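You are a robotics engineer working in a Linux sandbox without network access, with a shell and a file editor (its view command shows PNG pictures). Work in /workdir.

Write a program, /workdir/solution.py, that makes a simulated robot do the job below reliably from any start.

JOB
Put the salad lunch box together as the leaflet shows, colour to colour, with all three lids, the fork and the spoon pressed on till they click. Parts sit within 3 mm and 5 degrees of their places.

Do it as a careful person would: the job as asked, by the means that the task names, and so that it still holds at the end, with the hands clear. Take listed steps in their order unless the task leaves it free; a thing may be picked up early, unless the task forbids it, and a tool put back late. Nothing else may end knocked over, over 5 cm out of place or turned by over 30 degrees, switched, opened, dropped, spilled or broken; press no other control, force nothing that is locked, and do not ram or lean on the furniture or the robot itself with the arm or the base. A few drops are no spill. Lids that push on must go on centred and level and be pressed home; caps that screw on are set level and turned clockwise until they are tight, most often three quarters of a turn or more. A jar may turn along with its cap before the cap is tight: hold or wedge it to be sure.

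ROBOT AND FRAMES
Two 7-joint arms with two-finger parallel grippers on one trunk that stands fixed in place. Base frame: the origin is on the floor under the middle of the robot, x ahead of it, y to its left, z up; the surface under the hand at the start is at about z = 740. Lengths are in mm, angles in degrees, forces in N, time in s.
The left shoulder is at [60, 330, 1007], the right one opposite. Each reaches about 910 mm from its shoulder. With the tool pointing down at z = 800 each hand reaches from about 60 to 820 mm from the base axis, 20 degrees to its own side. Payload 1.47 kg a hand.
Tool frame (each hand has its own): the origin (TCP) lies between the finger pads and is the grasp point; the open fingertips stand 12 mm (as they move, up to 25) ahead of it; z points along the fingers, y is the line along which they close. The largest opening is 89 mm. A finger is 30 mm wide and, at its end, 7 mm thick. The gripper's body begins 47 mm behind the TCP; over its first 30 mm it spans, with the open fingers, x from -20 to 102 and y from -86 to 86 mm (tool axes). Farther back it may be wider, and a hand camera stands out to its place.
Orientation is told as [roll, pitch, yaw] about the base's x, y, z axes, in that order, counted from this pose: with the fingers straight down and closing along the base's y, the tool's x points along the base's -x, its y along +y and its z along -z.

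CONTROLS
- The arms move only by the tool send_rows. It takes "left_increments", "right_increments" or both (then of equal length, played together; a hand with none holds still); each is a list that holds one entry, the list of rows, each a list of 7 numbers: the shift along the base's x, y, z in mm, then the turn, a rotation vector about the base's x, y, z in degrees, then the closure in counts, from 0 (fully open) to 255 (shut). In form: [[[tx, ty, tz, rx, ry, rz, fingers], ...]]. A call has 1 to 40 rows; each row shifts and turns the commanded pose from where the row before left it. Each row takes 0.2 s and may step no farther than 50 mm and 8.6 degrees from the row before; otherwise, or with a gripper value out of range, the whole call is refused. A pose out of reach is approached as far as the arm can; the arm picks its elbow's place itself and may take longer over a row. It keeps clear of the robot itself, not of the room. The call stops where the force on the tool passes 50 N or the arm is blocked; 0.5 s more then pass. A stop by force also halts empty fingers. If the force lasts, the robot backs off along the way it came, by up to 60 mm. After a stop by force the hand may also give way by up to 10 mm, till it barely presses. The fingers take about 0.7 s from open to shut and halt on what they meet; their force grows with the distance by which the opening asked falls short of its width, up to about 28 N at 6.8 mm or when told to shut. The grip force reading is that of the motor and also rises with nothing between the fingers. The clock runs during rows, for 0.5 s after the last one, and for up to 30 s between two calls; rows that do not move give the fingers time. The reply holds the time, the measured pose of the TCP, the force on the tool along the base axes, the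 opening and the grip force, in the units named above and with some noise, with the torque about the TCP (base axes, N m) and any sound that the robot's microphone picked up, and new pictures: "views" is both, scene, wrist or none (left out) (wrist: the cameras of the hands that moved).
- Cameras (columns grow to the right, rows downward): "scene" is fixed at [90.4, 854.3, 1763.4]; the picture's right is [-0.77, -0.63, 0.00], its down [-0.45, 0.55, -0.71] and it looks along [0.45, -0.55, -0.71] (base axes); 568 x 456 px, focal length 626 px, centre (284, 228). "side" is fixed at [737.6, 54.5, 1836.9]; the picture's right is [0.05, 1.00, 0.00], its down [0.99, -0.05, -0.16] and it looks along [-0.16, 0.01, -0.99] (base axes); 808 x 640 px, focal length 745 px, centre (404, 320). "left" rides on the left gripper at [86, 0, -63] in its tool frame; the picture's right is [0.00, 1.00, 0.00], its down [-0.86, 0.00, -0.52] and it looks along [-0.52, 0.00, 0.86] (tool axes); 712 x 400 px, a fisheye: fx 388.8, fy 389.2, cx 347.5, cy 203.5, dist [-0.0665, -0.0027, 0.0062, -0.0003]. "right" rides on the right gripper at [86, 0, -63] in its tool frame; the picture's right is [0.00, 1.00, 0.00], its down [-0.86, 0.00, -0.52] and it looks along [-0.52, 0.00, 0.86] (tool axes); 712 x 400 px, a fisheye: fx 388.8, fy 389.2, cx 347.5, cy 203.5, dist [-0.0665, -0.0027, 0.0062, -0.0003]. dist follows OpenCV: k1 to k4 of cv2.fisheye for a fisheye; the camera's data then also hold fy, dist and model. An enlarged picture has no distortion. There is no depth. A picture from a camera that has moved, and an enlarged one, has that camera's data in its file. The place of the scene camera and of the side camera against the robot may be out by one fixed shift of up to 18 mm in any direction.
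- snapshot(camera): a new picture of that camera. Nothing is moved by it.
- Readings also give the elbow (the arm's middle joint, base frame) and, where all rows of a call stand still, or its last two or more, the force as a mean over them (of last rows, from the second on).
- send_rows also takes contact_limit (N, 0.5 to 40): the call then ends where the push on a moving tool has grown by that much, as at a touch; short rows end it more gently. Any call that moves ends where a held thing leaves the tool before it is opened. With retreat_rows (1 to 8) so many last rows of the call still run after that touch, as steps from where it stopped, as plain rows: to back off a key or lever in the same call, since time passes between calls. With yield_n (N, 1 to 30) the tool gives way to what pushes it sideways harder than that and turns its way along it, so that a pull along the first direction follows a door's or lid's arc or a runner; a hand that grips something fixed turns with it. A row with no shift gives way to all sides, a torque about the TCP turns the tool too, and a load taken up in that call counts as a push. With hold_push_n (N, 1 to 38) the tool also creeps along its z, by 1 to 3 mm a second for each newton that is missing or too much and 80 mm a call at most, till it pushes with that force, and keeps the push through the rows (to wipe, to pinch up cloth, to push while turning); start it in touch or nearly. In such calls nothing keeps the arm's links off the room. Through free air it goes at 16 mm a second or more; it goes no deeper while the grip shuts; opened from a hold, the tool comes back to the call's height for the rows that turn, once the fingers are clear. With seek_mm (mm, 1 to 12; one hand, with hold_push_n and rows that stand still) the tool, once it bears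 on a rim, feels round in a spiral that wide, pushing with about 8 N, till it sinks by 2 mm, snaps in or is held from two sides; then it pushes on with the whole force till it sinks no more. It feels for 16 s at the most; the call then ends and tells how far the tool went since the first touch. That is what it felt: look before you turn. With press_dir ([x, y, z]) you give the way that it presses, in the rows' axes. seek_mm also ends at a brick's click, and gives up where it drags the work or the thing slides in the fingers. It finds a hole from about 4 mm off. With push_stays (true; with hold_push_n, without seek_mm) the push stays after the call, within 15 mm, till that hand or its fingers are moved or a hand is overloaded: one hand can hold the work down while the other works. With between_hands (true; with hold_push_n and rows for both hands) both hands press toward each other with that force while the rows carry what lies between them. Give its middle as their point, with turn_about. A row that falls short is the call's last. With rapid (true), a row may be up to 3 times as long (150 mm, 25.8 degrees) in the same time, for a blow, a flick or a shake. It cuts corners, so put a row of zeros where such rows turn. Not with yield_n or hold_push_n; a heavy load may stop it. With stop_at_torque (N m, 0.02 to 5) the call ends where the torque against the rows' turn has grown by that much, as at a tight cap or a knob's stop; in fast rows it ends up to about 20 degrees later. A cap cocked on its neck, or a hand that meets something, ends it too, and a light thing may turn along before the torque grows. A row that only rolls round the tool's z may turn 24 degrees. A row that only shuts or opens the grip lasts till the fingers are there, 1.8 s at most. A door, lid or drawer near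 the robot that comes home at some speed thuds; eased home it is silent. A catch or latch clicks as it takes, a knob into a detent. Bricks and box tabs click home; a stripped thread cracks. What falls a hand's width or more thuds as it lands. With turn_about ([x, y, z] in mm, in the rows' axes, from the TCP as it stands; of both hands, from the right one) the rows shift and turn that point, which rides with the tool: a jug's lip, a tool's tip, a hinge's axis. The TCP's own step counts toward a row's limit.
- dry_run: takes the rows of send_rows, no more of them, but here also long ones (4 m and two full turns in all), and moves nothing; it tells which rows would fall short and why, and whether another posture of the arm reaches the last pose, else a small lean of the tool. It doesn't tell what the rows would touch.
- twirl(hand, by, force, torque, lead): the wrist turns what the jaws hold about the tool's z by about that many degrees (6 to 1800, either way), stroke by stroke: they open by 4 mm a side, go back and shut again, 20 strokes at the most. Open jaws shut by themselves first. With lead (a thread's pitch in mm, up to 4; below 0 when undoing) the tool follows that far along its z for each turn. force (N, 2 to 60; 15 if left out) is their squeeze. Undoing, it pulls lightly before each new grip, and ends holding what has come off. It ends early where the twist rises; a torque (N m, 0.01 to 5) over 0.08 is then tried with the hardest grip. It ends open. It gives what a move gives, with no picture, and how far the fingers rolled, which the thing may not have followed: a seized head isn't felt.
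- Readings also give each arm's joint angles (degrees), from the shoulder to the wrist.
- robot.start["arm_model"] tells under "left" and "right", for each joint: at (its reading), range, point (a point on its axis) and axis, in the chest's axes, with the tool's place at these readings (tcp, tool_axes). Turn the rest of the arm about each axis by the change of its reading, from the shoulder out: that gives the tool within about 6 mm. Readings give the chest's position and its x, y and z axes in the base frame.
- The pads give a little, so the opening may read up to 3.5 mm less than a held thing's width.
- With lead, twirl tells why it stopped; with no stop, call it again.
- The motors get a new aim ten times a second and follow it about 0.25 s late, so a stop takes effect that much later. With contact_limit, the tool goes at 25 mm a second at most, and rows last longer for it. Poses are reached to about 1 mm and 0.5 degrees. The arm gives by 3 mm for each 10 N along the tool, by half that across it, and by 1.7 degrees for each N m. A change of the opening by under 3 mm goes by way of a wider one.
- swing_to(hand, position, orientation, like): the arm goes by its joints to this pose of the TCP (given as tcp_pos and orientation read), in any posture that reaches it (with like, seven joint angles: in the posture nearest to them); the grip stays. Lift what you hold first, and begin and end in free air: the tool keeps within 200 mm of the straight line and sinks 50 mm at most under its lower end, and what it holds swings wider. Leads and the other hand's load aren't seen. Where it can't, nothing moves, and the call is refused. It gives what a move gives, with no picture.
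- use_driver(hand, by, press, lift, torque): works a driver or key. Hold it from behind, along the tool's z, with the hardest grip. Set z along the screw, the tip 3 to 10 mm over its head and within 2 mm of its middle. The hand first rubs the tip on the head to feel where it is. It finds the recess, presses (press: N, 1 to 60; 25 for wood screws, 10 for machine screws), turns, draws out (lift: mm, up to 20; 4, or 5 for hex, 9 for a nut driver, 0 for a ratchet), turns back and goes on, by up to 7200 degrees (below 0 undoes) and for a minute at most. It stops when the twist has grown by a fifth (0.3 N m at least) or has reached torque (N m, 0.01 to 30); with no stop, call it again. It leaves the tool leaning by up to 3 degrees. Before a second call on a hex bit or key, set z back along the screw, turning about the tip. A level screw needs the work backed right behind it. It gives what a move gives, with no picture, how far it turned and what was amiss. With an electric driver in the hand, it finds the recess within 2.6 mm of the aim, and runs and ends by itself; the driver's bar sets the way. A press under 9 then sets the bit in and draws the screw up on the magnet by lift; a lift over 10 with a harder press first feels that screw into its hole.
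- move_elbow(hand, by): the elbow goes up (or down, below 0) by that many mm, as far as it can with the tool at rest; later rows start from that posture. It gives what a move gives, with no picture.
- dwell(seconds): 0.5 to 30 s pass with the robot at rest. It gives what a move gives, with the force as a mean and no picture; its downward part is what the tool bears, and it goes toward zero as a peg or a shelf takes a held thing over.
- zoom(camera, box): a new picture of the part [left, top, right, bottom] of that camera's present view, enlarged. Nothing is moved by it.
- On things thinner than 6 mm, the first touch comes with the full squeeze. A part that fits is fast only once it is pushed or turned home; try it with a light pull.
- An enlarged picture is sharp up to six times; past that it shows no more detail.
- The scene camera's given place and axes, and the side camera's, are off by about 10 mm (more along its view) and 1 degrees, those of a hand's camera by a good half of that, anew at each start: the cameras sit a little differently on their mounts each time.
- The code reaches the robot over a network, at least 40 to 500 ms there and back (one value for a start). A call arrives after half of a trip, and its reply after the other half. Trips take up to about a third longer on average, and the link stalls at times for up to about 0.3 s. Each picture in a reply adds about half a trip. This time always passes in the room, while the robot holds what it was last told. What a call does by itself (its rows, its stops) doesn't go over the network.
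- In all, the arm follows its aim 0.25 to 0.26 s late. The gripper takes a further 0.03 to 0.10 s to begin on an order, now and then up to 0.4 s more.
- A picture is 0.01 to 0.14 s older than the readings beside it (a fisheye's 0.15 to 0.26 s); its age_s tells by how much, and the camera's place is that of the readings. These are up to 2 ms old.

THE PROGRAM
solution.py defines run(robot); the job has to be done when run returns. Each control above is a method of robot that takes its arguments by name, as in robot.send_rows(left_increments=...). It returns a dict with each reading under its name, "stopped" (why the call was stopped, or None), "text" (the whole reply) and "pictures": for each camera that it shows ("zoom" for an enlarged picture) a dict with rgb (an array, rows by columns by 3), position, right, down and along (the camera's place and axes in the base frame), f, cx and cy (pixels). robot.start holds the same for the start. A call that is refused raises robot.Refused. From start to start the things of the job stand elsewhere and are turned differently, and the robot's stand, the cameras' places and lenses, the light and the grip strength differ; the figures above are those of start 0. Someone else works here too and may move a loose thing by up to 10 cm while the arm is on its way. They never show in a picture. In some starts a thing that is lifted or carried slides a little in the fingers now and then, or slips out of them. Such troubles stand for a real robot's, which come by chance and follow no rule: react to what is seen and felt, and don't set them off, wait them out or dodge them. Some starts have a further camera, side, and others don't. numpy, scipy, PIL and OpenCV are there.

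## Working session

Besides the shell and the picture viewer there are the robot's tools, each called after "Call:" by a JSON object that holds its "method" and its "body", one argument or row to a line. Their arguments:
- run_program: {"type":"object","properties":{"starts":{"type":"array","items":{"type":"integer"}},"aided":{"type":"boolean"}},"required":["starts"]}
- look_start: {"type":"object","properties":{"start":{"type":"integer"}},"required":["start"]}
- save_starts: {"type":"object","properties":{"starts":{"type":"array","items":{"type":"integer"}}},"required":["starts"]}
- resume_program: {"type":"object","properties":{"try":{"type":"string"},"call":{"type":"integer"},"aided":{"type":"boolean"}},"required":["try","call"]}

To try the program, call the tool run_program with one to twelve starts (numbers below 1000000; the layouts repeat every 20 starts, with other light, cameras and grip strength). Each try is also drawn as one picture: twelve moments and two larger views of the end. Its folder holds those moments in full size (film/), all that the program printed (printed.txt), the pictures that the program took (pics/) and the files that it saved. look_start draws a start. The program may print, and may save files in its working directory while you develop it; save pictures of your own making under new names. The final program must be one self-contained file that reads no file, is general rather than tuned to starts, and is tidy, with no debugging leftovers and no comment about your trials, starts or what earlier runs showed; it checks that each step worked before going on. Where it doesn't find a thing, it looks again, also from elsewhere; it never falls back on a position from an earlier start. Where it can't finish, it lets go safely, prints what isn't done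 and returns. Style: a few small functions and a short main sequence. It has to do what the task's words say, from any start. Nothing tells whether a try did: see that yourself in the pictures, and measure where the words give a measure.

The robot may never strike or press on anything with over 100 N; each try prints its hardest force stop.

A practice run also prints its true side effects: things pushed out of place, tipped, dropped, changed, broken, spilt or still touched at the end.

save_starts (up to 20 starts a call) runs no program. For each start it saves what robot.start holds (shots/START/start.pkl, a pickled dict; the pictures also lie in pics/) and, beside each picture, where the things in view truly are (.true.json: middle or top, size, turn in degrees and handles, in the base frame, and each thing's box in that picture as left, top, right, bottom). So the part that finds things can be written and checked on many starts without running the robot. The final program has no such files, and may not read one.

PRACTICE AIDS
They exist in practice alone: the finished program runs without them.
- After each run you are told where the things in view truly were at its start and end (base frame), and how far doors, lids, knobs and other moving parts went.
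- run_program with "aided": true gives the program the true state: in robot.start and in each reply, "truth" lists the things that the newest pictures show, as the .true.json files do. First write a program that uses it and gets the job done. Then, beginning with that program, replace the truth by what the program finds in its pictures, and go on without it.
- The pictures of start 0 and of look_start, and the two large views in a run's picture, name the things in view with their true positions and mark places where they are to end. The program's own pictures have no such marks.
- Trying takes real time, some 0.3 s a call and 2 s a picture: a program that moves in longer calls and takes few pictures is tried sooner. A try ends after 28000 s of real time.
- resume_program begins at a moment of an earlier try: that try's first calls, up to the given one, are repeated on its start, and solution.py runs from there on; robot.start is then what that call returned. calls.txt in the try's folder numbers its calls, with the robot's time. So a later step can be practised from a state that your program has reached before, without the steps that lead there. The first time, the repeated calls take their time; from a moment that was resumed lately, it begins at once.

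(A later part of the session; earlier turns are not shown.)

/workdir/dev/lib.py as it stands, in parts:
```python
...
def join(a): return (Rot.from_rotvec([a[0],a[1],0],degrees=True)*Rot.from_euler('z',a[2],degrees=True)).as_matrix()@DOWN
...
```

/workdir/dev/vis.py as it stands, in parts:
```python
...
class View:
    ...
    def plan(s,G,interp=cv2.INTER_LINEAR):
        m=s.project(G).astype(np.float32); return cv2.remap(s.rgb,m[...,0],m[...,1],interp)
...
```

```bash
cd /workdir; cat solution.py; cat dev/kin.py; cat dev/ml.py dev/mont.py; cat shots/0/pics/000_side.true.json | head -c 4000
```

```text
import sys; sys.path.insert(0,'/workdir/dev')
from lib import *
def stretch(s,p,R):
    A=p-246.8*R[:,2]-[60,330*s,1007]; a=A@R[:,2]; return np.hypot(a,np.linalg.norm(A-a*R[:,2])-76)
def run(robot):
    b=Bot(robot); quiet()
    tub=np.array([t for t in robot.start['truth'] if t['name']=='lunch tub'][0]['centre'])+[0,0,20]
    for h,s in (('left',1),('right',-1)):
        p,R=campose([450,s*400,1170],[450,s*400,750],0)
        b.upd(robot.swing_to(hand=h,position=p.tolist(),orientation=rpy(R).tolist(),like=[0,0,0,110,0,40,0])); b.show(h,'swing')
    for h,s in (('left',1),('right',-1)):
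        out=tub-[60,330*s,0]; out[2]=0; out/=np.linalg.norm(out); az=np.degrees(np.arctan2(out[1],out[0]))
        for k,(head,lean,d) in enumerate(((0,30,420),(0,20,260),(-70,10,300),(-130,5,300),(70,10,300),(130,5,300),(0,55,300),(50,35,250),(-50,35,380),(0,25,300))):
            while True:
                R=join([out[1]*lean,-out[0]*lean,az+head]); p=tub-R@(np.array([86,0,-63.])+d*np.array([-.516,0,.857]))
                if stretch(s,p,R)<635: break
                lean+=2
            b.upd(robot.swing_to(hand=h,position=p.tolist(),orientation=rpy(R).tolist(),like=[-s*az,20,0,90,0,60,head*s]))
            b.upd(robot.dwell(seconds=1)); b.show(h,f'{head} {lean}'); b.zoom(h,B(400),'cal')
        for by in (-60,-60,-60):
            b.upd(robot.move_elbow(hand=h,by=by)); b.upd(robot.dwell(seconds=1)); b.show(h,'elbow'); b.zoom(h,B(400),'elbow')
        b.move(h,g=200,hold=3); b.zoom(h,[267,220,427,380],'fingers'); b.move(h,g=0)
        p,R=campose([450,s*400,1170],[450,s*400,750],0); b.move(h,p,R); b.show(h,'park')
    b.save()
import sys; sys.path.insert(0,'/workdir/dev')
from fit import *; from lib import ori
S=pickle.load(open('shots/17/start.pkl','rb'))
def fk(h,q):
    m=S['arm_model'][h]; p=np.array(m['tcp']); R=np.array(m['tool_axes']).T
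    for i in range(6,-1,-1):
        Q=Rot.from_rotvec(np.array(m['axis'][i])*(q[i]-m['at'][i]),degrees=True).as_matrix(); c=np.array(m['point'][i]); p=c+Q@(p-c); R=Q@R
    T=np.eye(4); T[:3,:3]=R; T[:3,3]=p+[0,0,1007]; return T
for d in sys.argv[1:]:
  L=pickle.load(open(d+'/log.pkl','rb')); tub=[t for t in L[0]['truth'] if t['name']=='lunch tub'][0]['centre']; print(d,tub)
  for h in ('left','right'):
    LL=[l for l in L if l['cam']==h and l['tag']!='fingers']; VV=[View(l['pic']) for l in LL]; G=[v.given for v in VV]
    def setv(x):
        for l,v,g in zip(LL,VV,G):
            q=np.array(l['st'][h+'_joint angles']); D=fk(h,q+x[6:13])@np.linalg.inv(fk(h,q))
            v.given=(ap(D,g[0]),D[:3,:3]@g[1]); v.correct(x[:6])
    def pieces(x):
        a,b,r,w,rx,ry,rd,rz=x[17:25]
        return [ring(a,b,r,66),ring(a-2*w,b-2*w,r-w,66)]+[np.vstack([ring(rd,rd,rd/2,z,(s*rx,ry)) for z in (3,rz)]) for s in (1,-1)]
    def model(x):
        setv(x); T=pose(x[13:16],[0,0,x[16]]); P=pieces(x)
        return [(v,v.project(ap(T,p))) for k,v in enumerate(VV) for p in P]
    def coarse(x):
        T=pose([*tub[:2],752]); p=np.vstack([ring(160,220,16,z) for z in (0,66)])
        return [(v,v.correct(x).project(ap(T,p))) for v in VV]
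    m,_,_=bundle(coarse,np.zeros(6),[5,5,5,1,1,1],reach=(30,20,12,8,5,3))
    x=np.r_[m,np.zeros(7),tub[0],tub[1],752,0,160,220,16,3,39,-67.3,50,9]
    for sj in (1e-4,0.3):
        x,m,per=bundle(model,x,np.r_[[3]*6,1e-4,[sj]*5,1e-4,[3]*12],reach=(4,3,2,2))
        print(h,m.round(3),x[:6].round(2),x[6:13].round(3),x[13:17].round(2),x[17:].round(2))
        if sj<.1:
            setv(x)
            print(np.array([show(fit([v],pose(x[13:16],[0,0,x[16]]),pieces(x),free=(0,1,2,5),reach=(4,3,2))[0])[[0,1,2,5]]-x[13:17] for v in VV]).T.round(2))
import sys,pickle,numpy as np,cv2
L=pickle.load(open(sys.argv[1]+'/log.pkl','rb')); cols=int(sys.argv[2]); sc=float(sys.argv[3])
ims=[]
for i,l in enumerate(L):
    if l['tag'] in sys.argv[4:] or str(i) in sys.argv[4:]:
        a=np.ascontiguousarray(l['pic']['rgb'][::-1,::-1,::-1]); a=cv2.resize(a,None,fx=sc,fy=sc,interpolation=cv2.INTER_AREA)
        cv2.putText(a,f"{i} {l['tag']}",(3,14),0,0.5,(0,255,255),1); ims.append(a)
while len(ims)%cols: ims.append(ims[0]*0)
cv2.imwrite('/tmp/m.png',np.vstack([np.hstack(ims[i:i+cols]) for i in range(0,len(ims),cols)]))
import sys, numpy as np
from PIL import Image, ImageDraw
def mont(files,out,cols=2,scale=1.0,rot=False):
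    ims=[Image.open(f).convert('RGB') for f in files]
    if rot: ims=[i.rotate(180) for i in ims]
    ims=[i.resize((int(i.width*scale),int(i.height*scale)),Image.LANCZOS) for i in ims]
    w=max(i.width for i in ims); h=max(i.height for i in ims)
    rows=(len(ims)+cols-1)//cols
    M=Image.new('RGB',(w*cols,h*rows))
    for j,(i,f) in enumerate(zip(ims,files)):
        ImageDraw.Draw(i).text((2,2),'/'.join(x for x in f.split('/')[-3:] if x!='pics'),fill=(255,255,0))
        M.paste(i,(j%cols*w,j//cols*h))
    M.save(out)
if __name__=='__main__':
    a=sys.argv[1:]
    rot='-r' in a
    a=[x for x in a if x!='-r']
    mont(a[2:],'/tmp/m.png',int(a[0]),float(a[1]),rot)
{"time_s": 0.0, "things": [{"name": "freezer pack", "centre": [752.0, 282.0, 761.0], "size": [104.0, 50.0, 18.0], "yaw": 0.0, "tilt": 0, "foot_top_z": [752.0, 770.0], "box": [533, 410, 576, 487]}, {"name": "freezer pack", "centre": [735.0, 384.0, 761.0], "size": [104.0, 50.0, 18.0], "yaw": -160.0, "tilt": 0, "foot_top_z": [752.0, 770.0], "box": [594, 392, 657, 472]}, {"name": "drain grid", "centre": [557.0, 412.0, 765.0], "size": [124.0, 151.0, 27.0], "yaw": 34.0, "tilt": 0, "foot_top_z": [752.0, 779.0], "box": [566, 247, 693, 369]}, {"name": "long divider", "centre": [729.0, -50.0, 778.0], "size": [9.0, 153.0, 52.0], "yaw": -90.0, "tilt": 3, "foot_top_z": [752.0, 804.0], "box": [311, 388, 321, 504]}, {"name": "short divider", "centre": [717.0, 477.0, 778.0], "size": [3.0, 78.0, 52.0], "yaw": 0.0, "tilt": 0, "foot_top_z": [752.0, 804.0], "box": [660, 411, 729, 418]}, {"name": "dressing pot", "centre": [447.0, 238.0, 762.0], "size": [44.0, 44.0, 44.0], "yaw": -23.0, "tilt": 0, "foot_top_z": [740.0, 784.0], "box": [490, 220, 523, 256]}, {"name": "crouton pot", "centre": [602.0, 228.0, 774.0], "size": [44.0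, 44.0, 44.0], "yaw": 104.0, "tilt": 0, "foot_top_z": [752.0, 796.0], "box": [492, 325, 526, 359]}, {"name": "dressing lid", "centre": [429.0, 72.0, 747.0], "size": [51.0, 51.0, 14.0], "yaw": 62.0, "tilt": 0, "foot_top_z": [740.0, 754.0], "box": [374, 218, 409, 254]}, {"name": "crouton lid", "centre": [461.0, -18.0, 747.0], "size": [51.0, 51.0, 14.0], "yaw": 59.0, "tilt": 0, "foot_top_z": [740.0, 754.0], "box": [314, 242, 349, 278]}, {"name": "lunch box lid", "centre": [667.0, -286.0, 767.0], "size": [227.0, 167.0, 31.0], "yaw": 152.0, "tilt": 0, "foot_top_z": [752.0, 783.0], "box": [60, 318, 232, 507]}, {"name": "lunch fork", "centre": [529.0, 149.0, 764.0], "size": [145.0, 22.0, 8.0], "yaw": -90.0, "tilt": 0, "foot_top_z": [760.0, 768.0], "box": [398, 290, 499, 307]}, {"name": "lunch spoon", "centre": [529.0, -31.0, 764.0], "size": [145.0, 31.0, 8.0], "yaw": -90.0, "tilt": 0, "foot_top_z": [760.0, 768.0], "box": [273, 295, 374, 316]}]}
```

View /workdir/start0/pics/000_side.png

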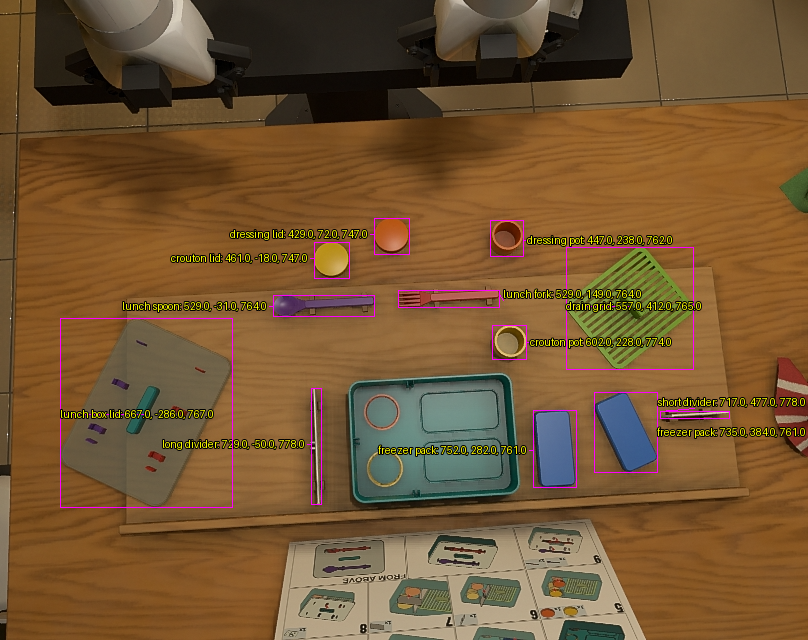

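```bash
cd /workdir; python3 -c "
import pickle,glob
for d in sorted(glob.glob('runs/*')):
    try: L=pickle.load(open(d+'/log.pkl','rb'))
    except Exception as e: print(d,e); continue
    print(d,[(i,l['tag'],l['cam'][0]) for i,l in enumerate(L)])
" | cut -c1-1500; cat > dev/layouts.py <<'E'
import json,glob
def layout(s):
    o={}
    for f in glob.glob(f'/workdir/shots/{s}/pics/*.true.json'):
        for t in json.load(open(f))['things']: o[(t['name'],tuple(t['centre']))]=t
    return list(o.values())
if __name__=='__main__':
    short={'freezer pack':'P','drain grid':'G','dressing pot':'op','crouton pot':'yp','dressing lid':'ol','crouton lid':'yl','lunch box lid':'L','long divider':'LD'}
    for s in range(20):
        print(s,' '.join(f"{short[t['name']]}({t['centre'][0]:.0f},{t['centre'][1]:.0f}"+(f",{t['yaw']:.0f}" if short[t['name']] in 'PGL' else '')+')' for t in sorted(layout(s),key=lambda t:short.get(t['name'],'')) if t['name'] in short))
E
python3 dev/layouts.py
```

```text
runs/002_start17 [Errno 2] No such file or directory: 'runs/002_start17/log.pkl'
runs/003_start17 [(0, 'wide', 'l'), (1, 'wide', 'l'), (2, 'wide', 'l'), (3, 'wide', 'l'), (4, 'grip0', 'r'), (5, 'grip64', 'r'), (6, 'grip110', 'r'), (7, 'grip160', 'r'), (8, 'grip210', 'r'), (9, 'grip255', 'r'), (10, 'gripside', 'r'), (11, 'closed', 'l'), (12, '', 's'), (13, '', 's')]
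runs/004_start17 [(0, 'cal', 'l'), (1, 'cal', 'l'), (2, 'cal', 'l'), (3, 'cal', 'l'), (4, 'cal', 'l'), (5, 'cal', 'l'), (6, 'tub', 'l'), (7, 'tub', 'l'), (8, 'tub', 'l'), (9, 'tubR', 'l'), (10, 'tubR', 'l'), (11, 'tubL', 'l'), (12, 'long', 'l'), (13, 'long', 'l'), (14, 'short', 'l'), (15, 'short', 'l'), (16, 'short', 'l'), (17, 'pack', 'l'), (18, 'pack', 'l'), (19, 'grid', 'l'), (20, 'grid', 'l'), (21, 'grid', 'l'), (22, 'pot', 'l'), (23, 'pot', 'l'), (24, 'fork', 'l'), (25, 'fork', 'l'), (26, 'fork', 'l'), (27, 'plid', 'l'), (28, 'plid', 'l'), (29, 'cal', 'r'), (30, 'cal', 'r'), (31, 'cal', 'r'), (32, 'cal', 'r'), (33, 'cal', 'r'), (34, 'cal', 'r'), (35, 'lid', 'r'), (36, 'lidc', 'r'), (37, 'lid', 'r'), (38, 'lid', 'r'), (39, 'lidc', 'r'), (40, 'lidc', 'r'), (41, 'long', 'r'), (42, 'long', 'r'), (43, 'tub', 'r'), (44, 'spoon', 'r'), (45, 'spoon', 'r')]
runs/005_start17 [(0, 'survey', 'l'), (1, 'cal', 'l'), (2, 'cal', 'l'), (3, 'cal', 'l'), (4, 'cal', 'l'), (5, 'cal', 'l'), (6, 'survey', 'r'), (7, 'cal', 'r'), (8, 'cal', 'r'), (9, 'cal', 'r'), (10, 'cal', 'r'), (11, 'cal', 'r')]
runs/005_start19 [(0, 'survey', 'l'), (1, 'cal', 'l'), (2, 'cal', 'l'), (3, 'cal', 'l'), (4, 'cal', 'l'), (5, 'cal', 'l'), (6, 'survey', 'r'), (7, 'cal', 'r'), (8, 'cal', 'r'), (9, 'cal', 'r'), (10, 'cal', 'r'), (11, 'cal', 'r')]
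runs/005_start6 [(0, 'survey', 'l'), (1, 'cal', 'l'), (2, 'cal', 'l'), (3, 'cal', 'l'), (4, 'cal', 'l'), (5, 'cal', 'l'), (6, 'survey', 'r'), (7, 'cal', 'r'), (8, 'cal', 'r'), (9, 'cal', 'r'), (10, 'cal', 'r'), (11, 'cal', 'r')]
runs/006_start17 [(0, 'survey', 'l'), (1, 'cal', 'l'), (2, 'cal', 'l'), (3, 'cal', 'l'), (4, 'cal', 'l'), (5, 'cal', 'l'), (6, 'survey', 'r'), (7, 'cal', 'r'), (8, 'cal', 'r'), (9, 'cal', 'r'), (10, 'cal', 'r'), (11, 'cal', 'r')]
runs/007_start17 [(0, 'cal', 'l'), (1, 'cal', 'l'), (2, 'cal', 'l'), (3, 'cal', 'l'), (4, 'cal', 'l'), (5, 'cal', 'l'), (6, 'cal', 'l'), (7, 'cal', 'l'), (8, 'cal', 'l'), (9, 'cal', 'l'), (10, 'elbow', 'l'), (11, 'elbow', 'l'), (12, 'elbow', 'l'), (13, 'fingers', 'l'), (14, 'cal', 'r'), (15, 'cal', 'r'), (16, 'cal', 'r'), (17, 'cal', 'r'), (18, 'cal', 'r'), (19, 'cal', 'r'), (20, 'cal', 'r'), (21, 'cal', 'r'), (22, 'cal', 'r'), (23, 'cal', 'r'), (24, 'elbow', 'r'), (25, 'elbow', 'r'), (26, 'elbow', 'r'), (27, 'fingers', 'r')]
runs/007_start9 [(0, 'cal', 'l'), (1, 'cal', 'l'), (2, 'cal', 'l'), (3, 'cal', 'l'), (4, 'cal', 'l'), (5, 'cal', 'l'), (6, 'cal', 'l'), (7, 'cal', 'l'), (8, 'cal', 'l'), (9, 'cal', 'l'), (10, 'elbow', 'l'), (11, 'elbow', 'l'), (12, 'elbow', 'l'), (13, 'fingers', 'l'), (14, 'cal', 'r'), (15, 'cal', 'r'), (16, 'cal', 'r'), (17, 'cal', 'r'), (18, 'cal', 'r'), (19, 'cal', 'r'), (20, 'cal', 'r'), (21, 'cal', 'r'), (22, 'cal', 'r'), (23, 'cal', 'r'), (24, 'elbow', 'r'), (25, 'elbow', 'r'), (26, 'elbow', 'r'), (27, 'fingers', 'r')]
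0 G(557,412,34) L(667,-286,152) LD(729,-50) P(752,282,0) P(735,384,-160) ol(429,72) op(447,238) yl(461,-18) yp(602,228)
1 G(445,333,103) L(642,-208,0) LD(679,-50) P(702,282,0) P(644,366,161) ol(384,-51) op(546,507) yl(542,169) yp(393,148)
2 G(539,474,-19) L(623,-281,146) LD(679,-50) P(702,282,0) P(702,364,0) ol(388,43) op(710,432) yl(484,293) yp(428,159)
3 G(506,327,-175) L(632,-347,-32) LD(679,-150) P(702,182,0) P(702,264,0) ol(549,157) op(409,-89) yl(542,-88) yp(412,109)
4 G(565,406,141) L(639,-282,160) LD(729,-50) P(727,291,6) P(752,364,0) ol(445,19) op(583,189) yl(457,-66) yp(468,248)
5 G(488,284,-49) L(641,-444,170) LD(679,-200) P(702,132,0) P(736,249,78) ol(417,-155) op(545,-134) yl(390,51) yp(551,72)
6 G(592,479,69) L(707,-224,68) LD(729,-53) P(752,282,0) P(752,364,0) ol(592,97) op(484,293) yl(592,12) yp(444,193)
7 G(512,376,-87) L(621,-265,-86) LD(729,-50) P(722,292,-87) P(643,544,-118) ol(471,136) op(473,253) yl(455,-11) yp(606,87)
8 G(553,447,-75) L(646,-353,-70) LD(679,-100) P(695,254,52) P(544,255,-16) ol(560,-92) op(407,236) yl(470,-204) yp(406,-86)
9 G(526,324,-10) L(697,-390,12) LD(729,-150) P(752,182,0) P(752,264,0) ol(478,184) op(660,323) yl(435,-39) yp(724,-208)
10 G(434,318,172) L(632,-286,-140) LD(679,-49) P(702,282,0) P(725,459,105) ol(549,308) op(590,531) yl(408,0) yp(415,198)
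11 G(554,343,-94) L(727,-393,-80) LD(729,-150) P(490,229,-9) P(764,302,-92) ol(460,-198) op(634,188) yl(439,-42) yp(596,-221)
12 G(540,429,-131) L(637,-235,111) LD(679,-50) P(702,282,0) P(555,287,9) ol(554,96) op(426,192) yl(399,-43) yp(416,68)
13 G(570,286,38) L(725,-369,91) LD(729,-200) P(752,132,0) P(733,223,-14) ol(452,-54) op(606,133) yl(592,-389) yp(450,45)
14 G(494,512,-170) L(623,-224,109) LD(679,1) P(692,325,177) P(638,417,-19) ol(545,73) op(548,-33) yl(544,304) yp(400,238)
15 G(455,269,-151) L(645,-436,-54) LD(679,-200) P(702,132,0) P(702,214,0) ol(398,-135) op(516,123) yl(395,53) yp(544,50)
16 G(541,387,70) L(626,-329,67) LD(679,-100) P(702,232,0) P(705,332,0) ol(435,227) op(540,195) yl(412,-144) yp(396,-60)
17 G(464,402,168) L(645,-279,2) LD(679,-49) P(702,282,0) P(608,535,-68) ol(396,154) op(597,367) yl(543,-40) yp(532,191)
18 G(516,439,132) L(605,-303,144) LD(679,-100) P(702,232,0) P(730,425,-82) ol(539,266) op(384,137) yl(398,50) yp(551,-114)
19 G(477,395,70) L(598,-326,162) LD(679,-100) P(634,215,-179) P(671,299,-161) ol(401,133) op(401,206) yl(406,-81) yp(540,77)
```

```bash
cd /workdir; python3 dev/ml.py runs/004_start17 4 0.55 6 9 12 14 17 19 22 24 27 35 39 44; cp /tmp/m.png /tmp/a.png; python3 dev/ml.py runs/003_start17 4 0.55 4 5 6 7 8 9 10 11; ls runs/002_start17 runs/002_start17/pics | head -40
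```

```text
runs/002_start17:
calls.txt
film
film.png
pics
printed.txt
solution.py

runs/002_start17/pics:
000_left.json
000_left.png
000_right.json
000_right.png
000_scene.json
000_scene.png
000_side.json
000_side.png
002_left.json
002_left.png
003_zoom.json
003_zoom.png
004_zoom.json
004_zoom.png
005_zoom.json
005_zoom.png
006_zoom.json
006_zoom.png
008_zoom.json
008_zoom.png
009_zoom.json
009_zoom.png
010_zoom.json
010_zoom.pngTraceback (most recent call last):
  File "/workdir/dev/ml.py", line 9, in <module>
    cv2.imwrite('/tmp/m.png',np.vstack([np.hstack(ims[i:i+cols]) for i in range(0,len(ims),cols)]))
                                        ~~~~~~~~~^^^^^^^^^^^^^^^
    return _nx.concatenate(arrs, 1, dtype=dtype, casting=casting)
           ~~~~~~~~~~~~~~~^^^^^^^^^^^^^^^^^^^^^^^^^^^^^^^^^^^^^^^
ValueError: all the input array dimensions except for the concatenation axis must match exactly, but along dimension 0, the array at index 0 has size 392 and the array at index 3 has size 220
```

View /tmp/a.png

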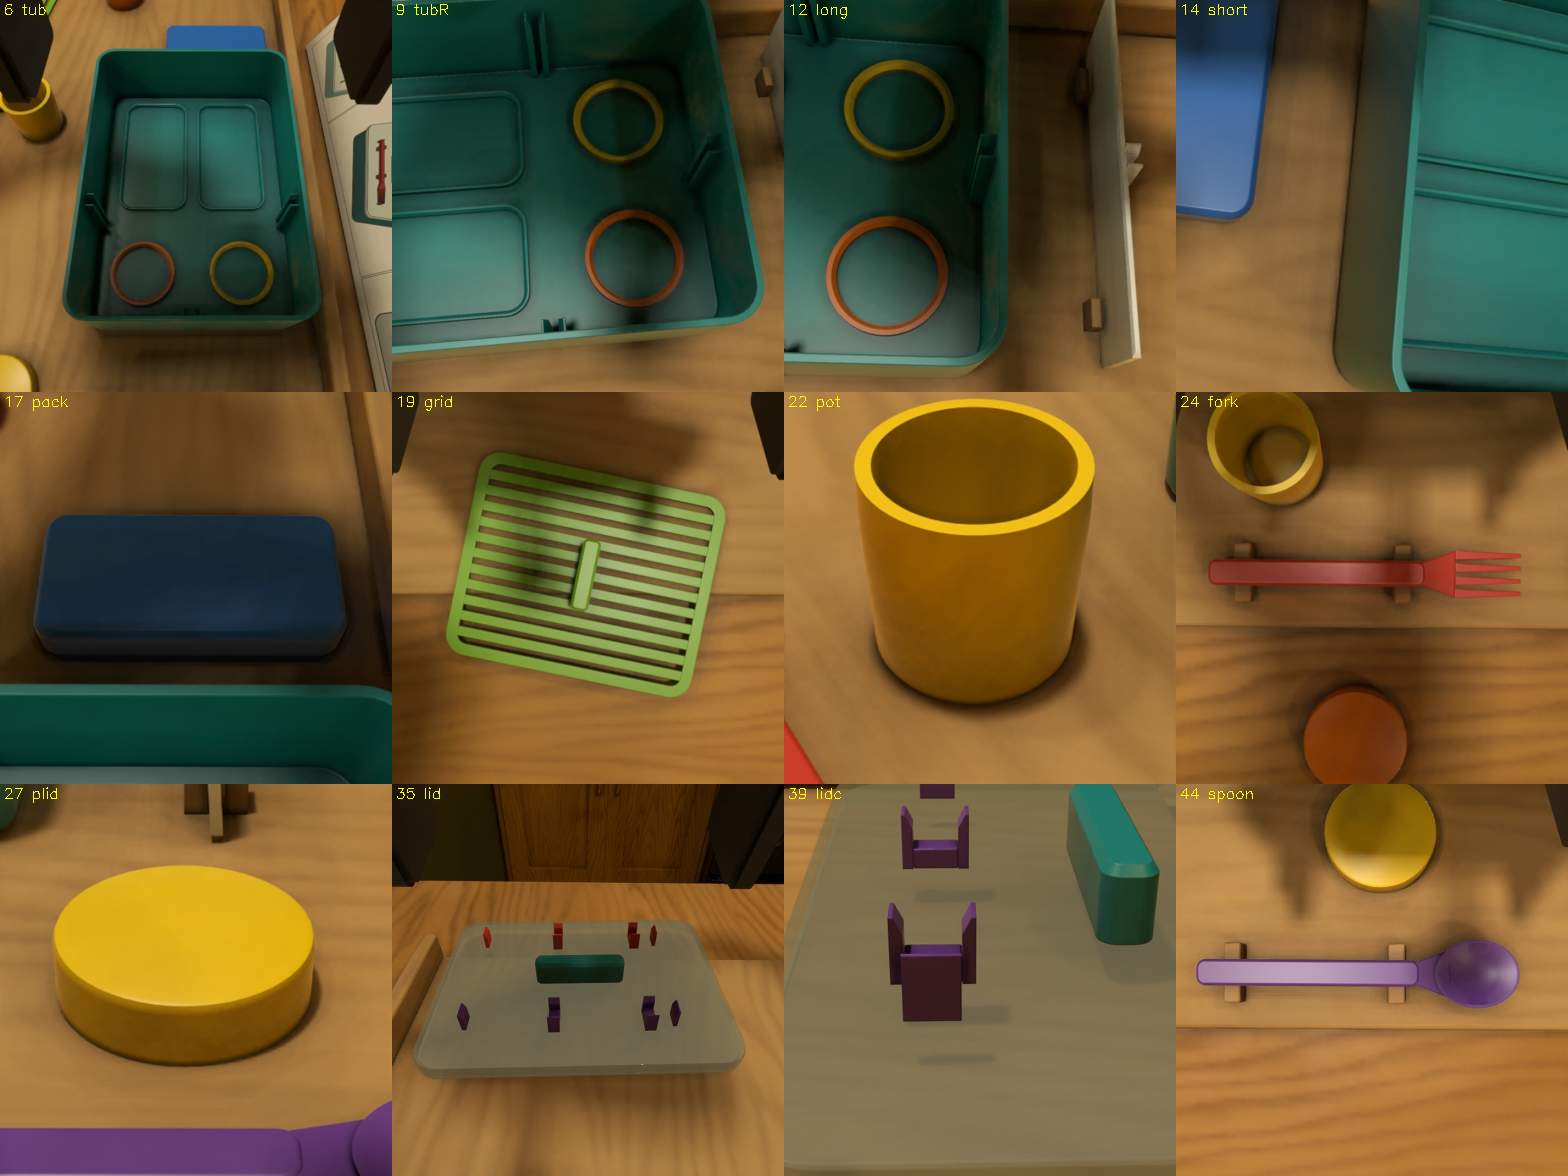

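View /tmp/m.png

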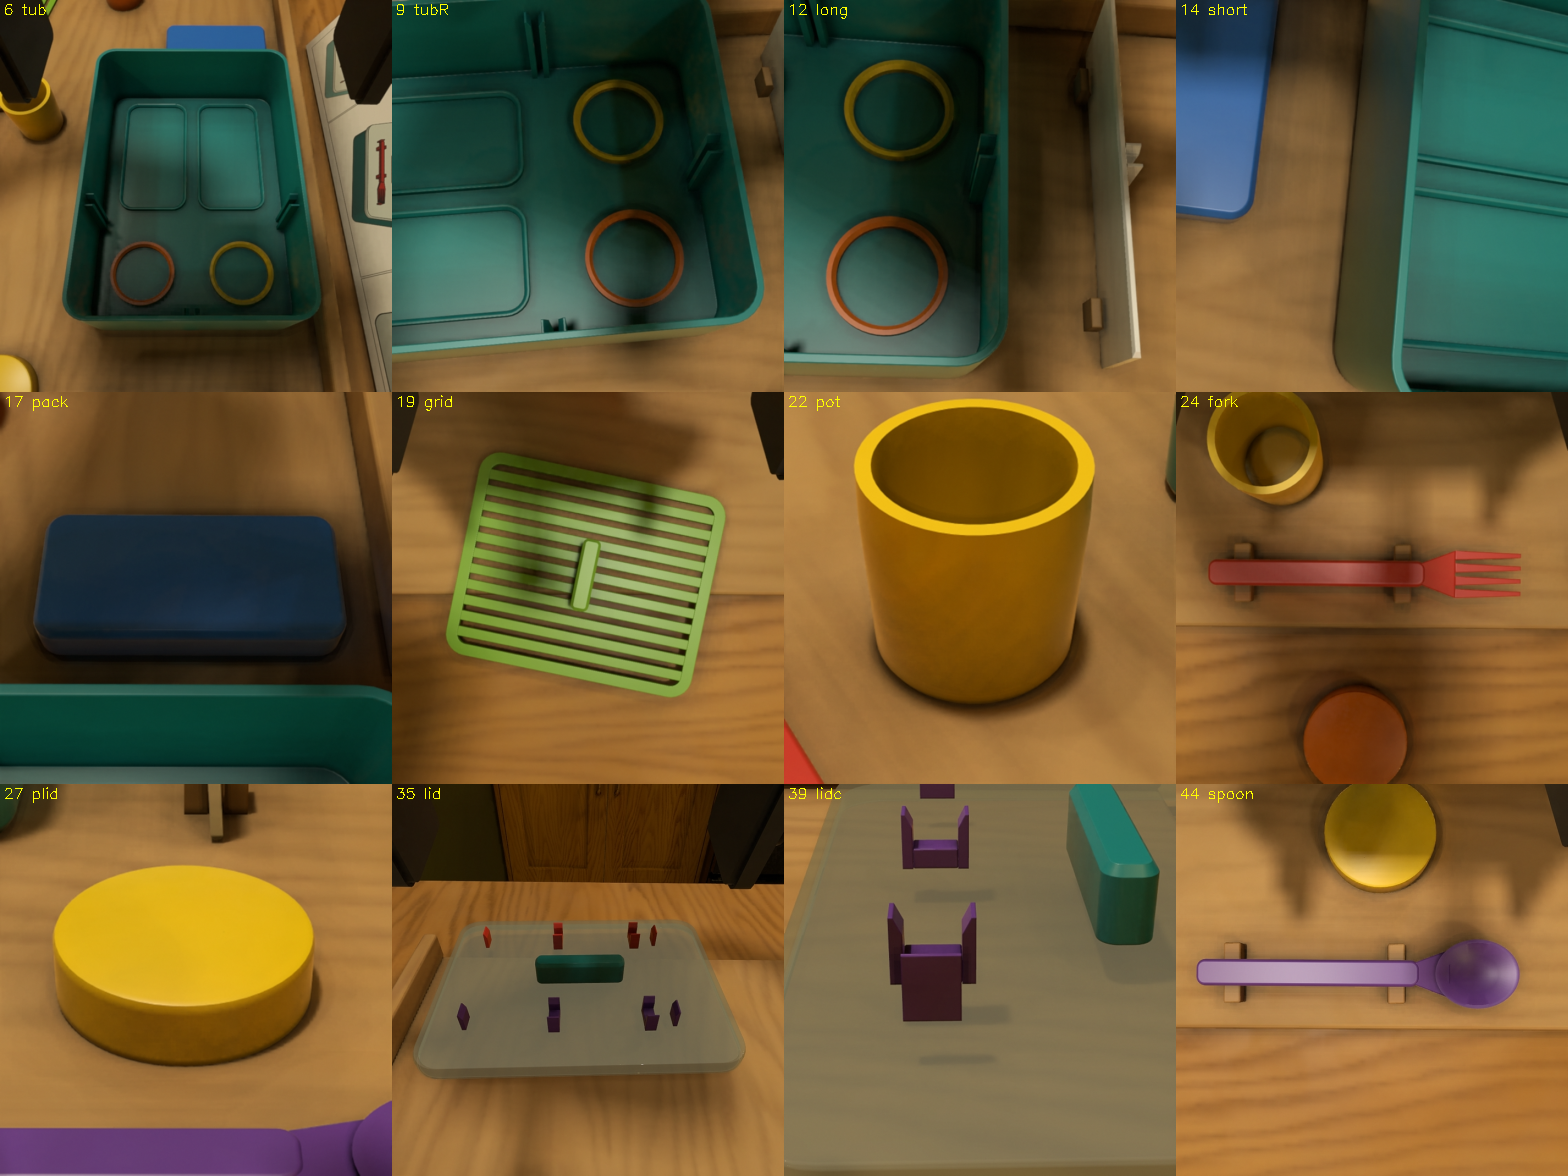

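```bash
cd /workdir; cat > /tmp/g.py <<'E'
import sys; sys.path.insert(0,'/workdir/dev')
from fit import *; from lib import ori
L=pickle.load(open('runs/003_start17/log.pkl','rb'))
m=np.array([-4,-4.1,0.5,-0.7,-0.4,0])
ims=[]
for i in (4,5,6,7,8,10):
    l=L[i]; v=View(l['pic'],m); p=np.array(l['st']['left_tcp_pos']); R=ori(*l['st']['left_orientation'])
    print(i,l['st']['left_width'],(R.T@(v.pos-p)).round(0))
    a=np.arange(-110,110,0.45); b=np.arange(-150,40,0.45); A,Bz=np.meshgrid(a,b)
    x0=15*np.sign((R.T@(v.pos-p))[0])
    G=np.stack([A*0+x0,A,Bz],-1) if i<10 else np.stack([A,A*0,Bz],-1)
    im=v.plan(G@R.T+p); im=(255*(im/255.)**0.55).astype(np.uint8)[...,::-1].copy()
    for u in range(-100,101,20):
        for z in range(-140,40,20): cv2.circle(im,(int((u+110)/.45),int((z+150)/.45)),1,(0,0,255) if u and z else (0,255,0),-1)
    ims.append(im)
cv2.imwrite('/tmp/m.png',np.vstack([np.hstack(ims[:3]),np.hstack(ims[3:])]))
E
python3 /tmp/g.py
```

```text
4 88.8 [259.  -4. -25.]
5 66.8 [259.  -4. -25.]
6 50.8 [259.  -4. -25.]
7 32.8 [259.  -4. -25.]
8 16.1 [259.  -4. -25.]
10 0.0 [  -5. -258.  -26.]
```

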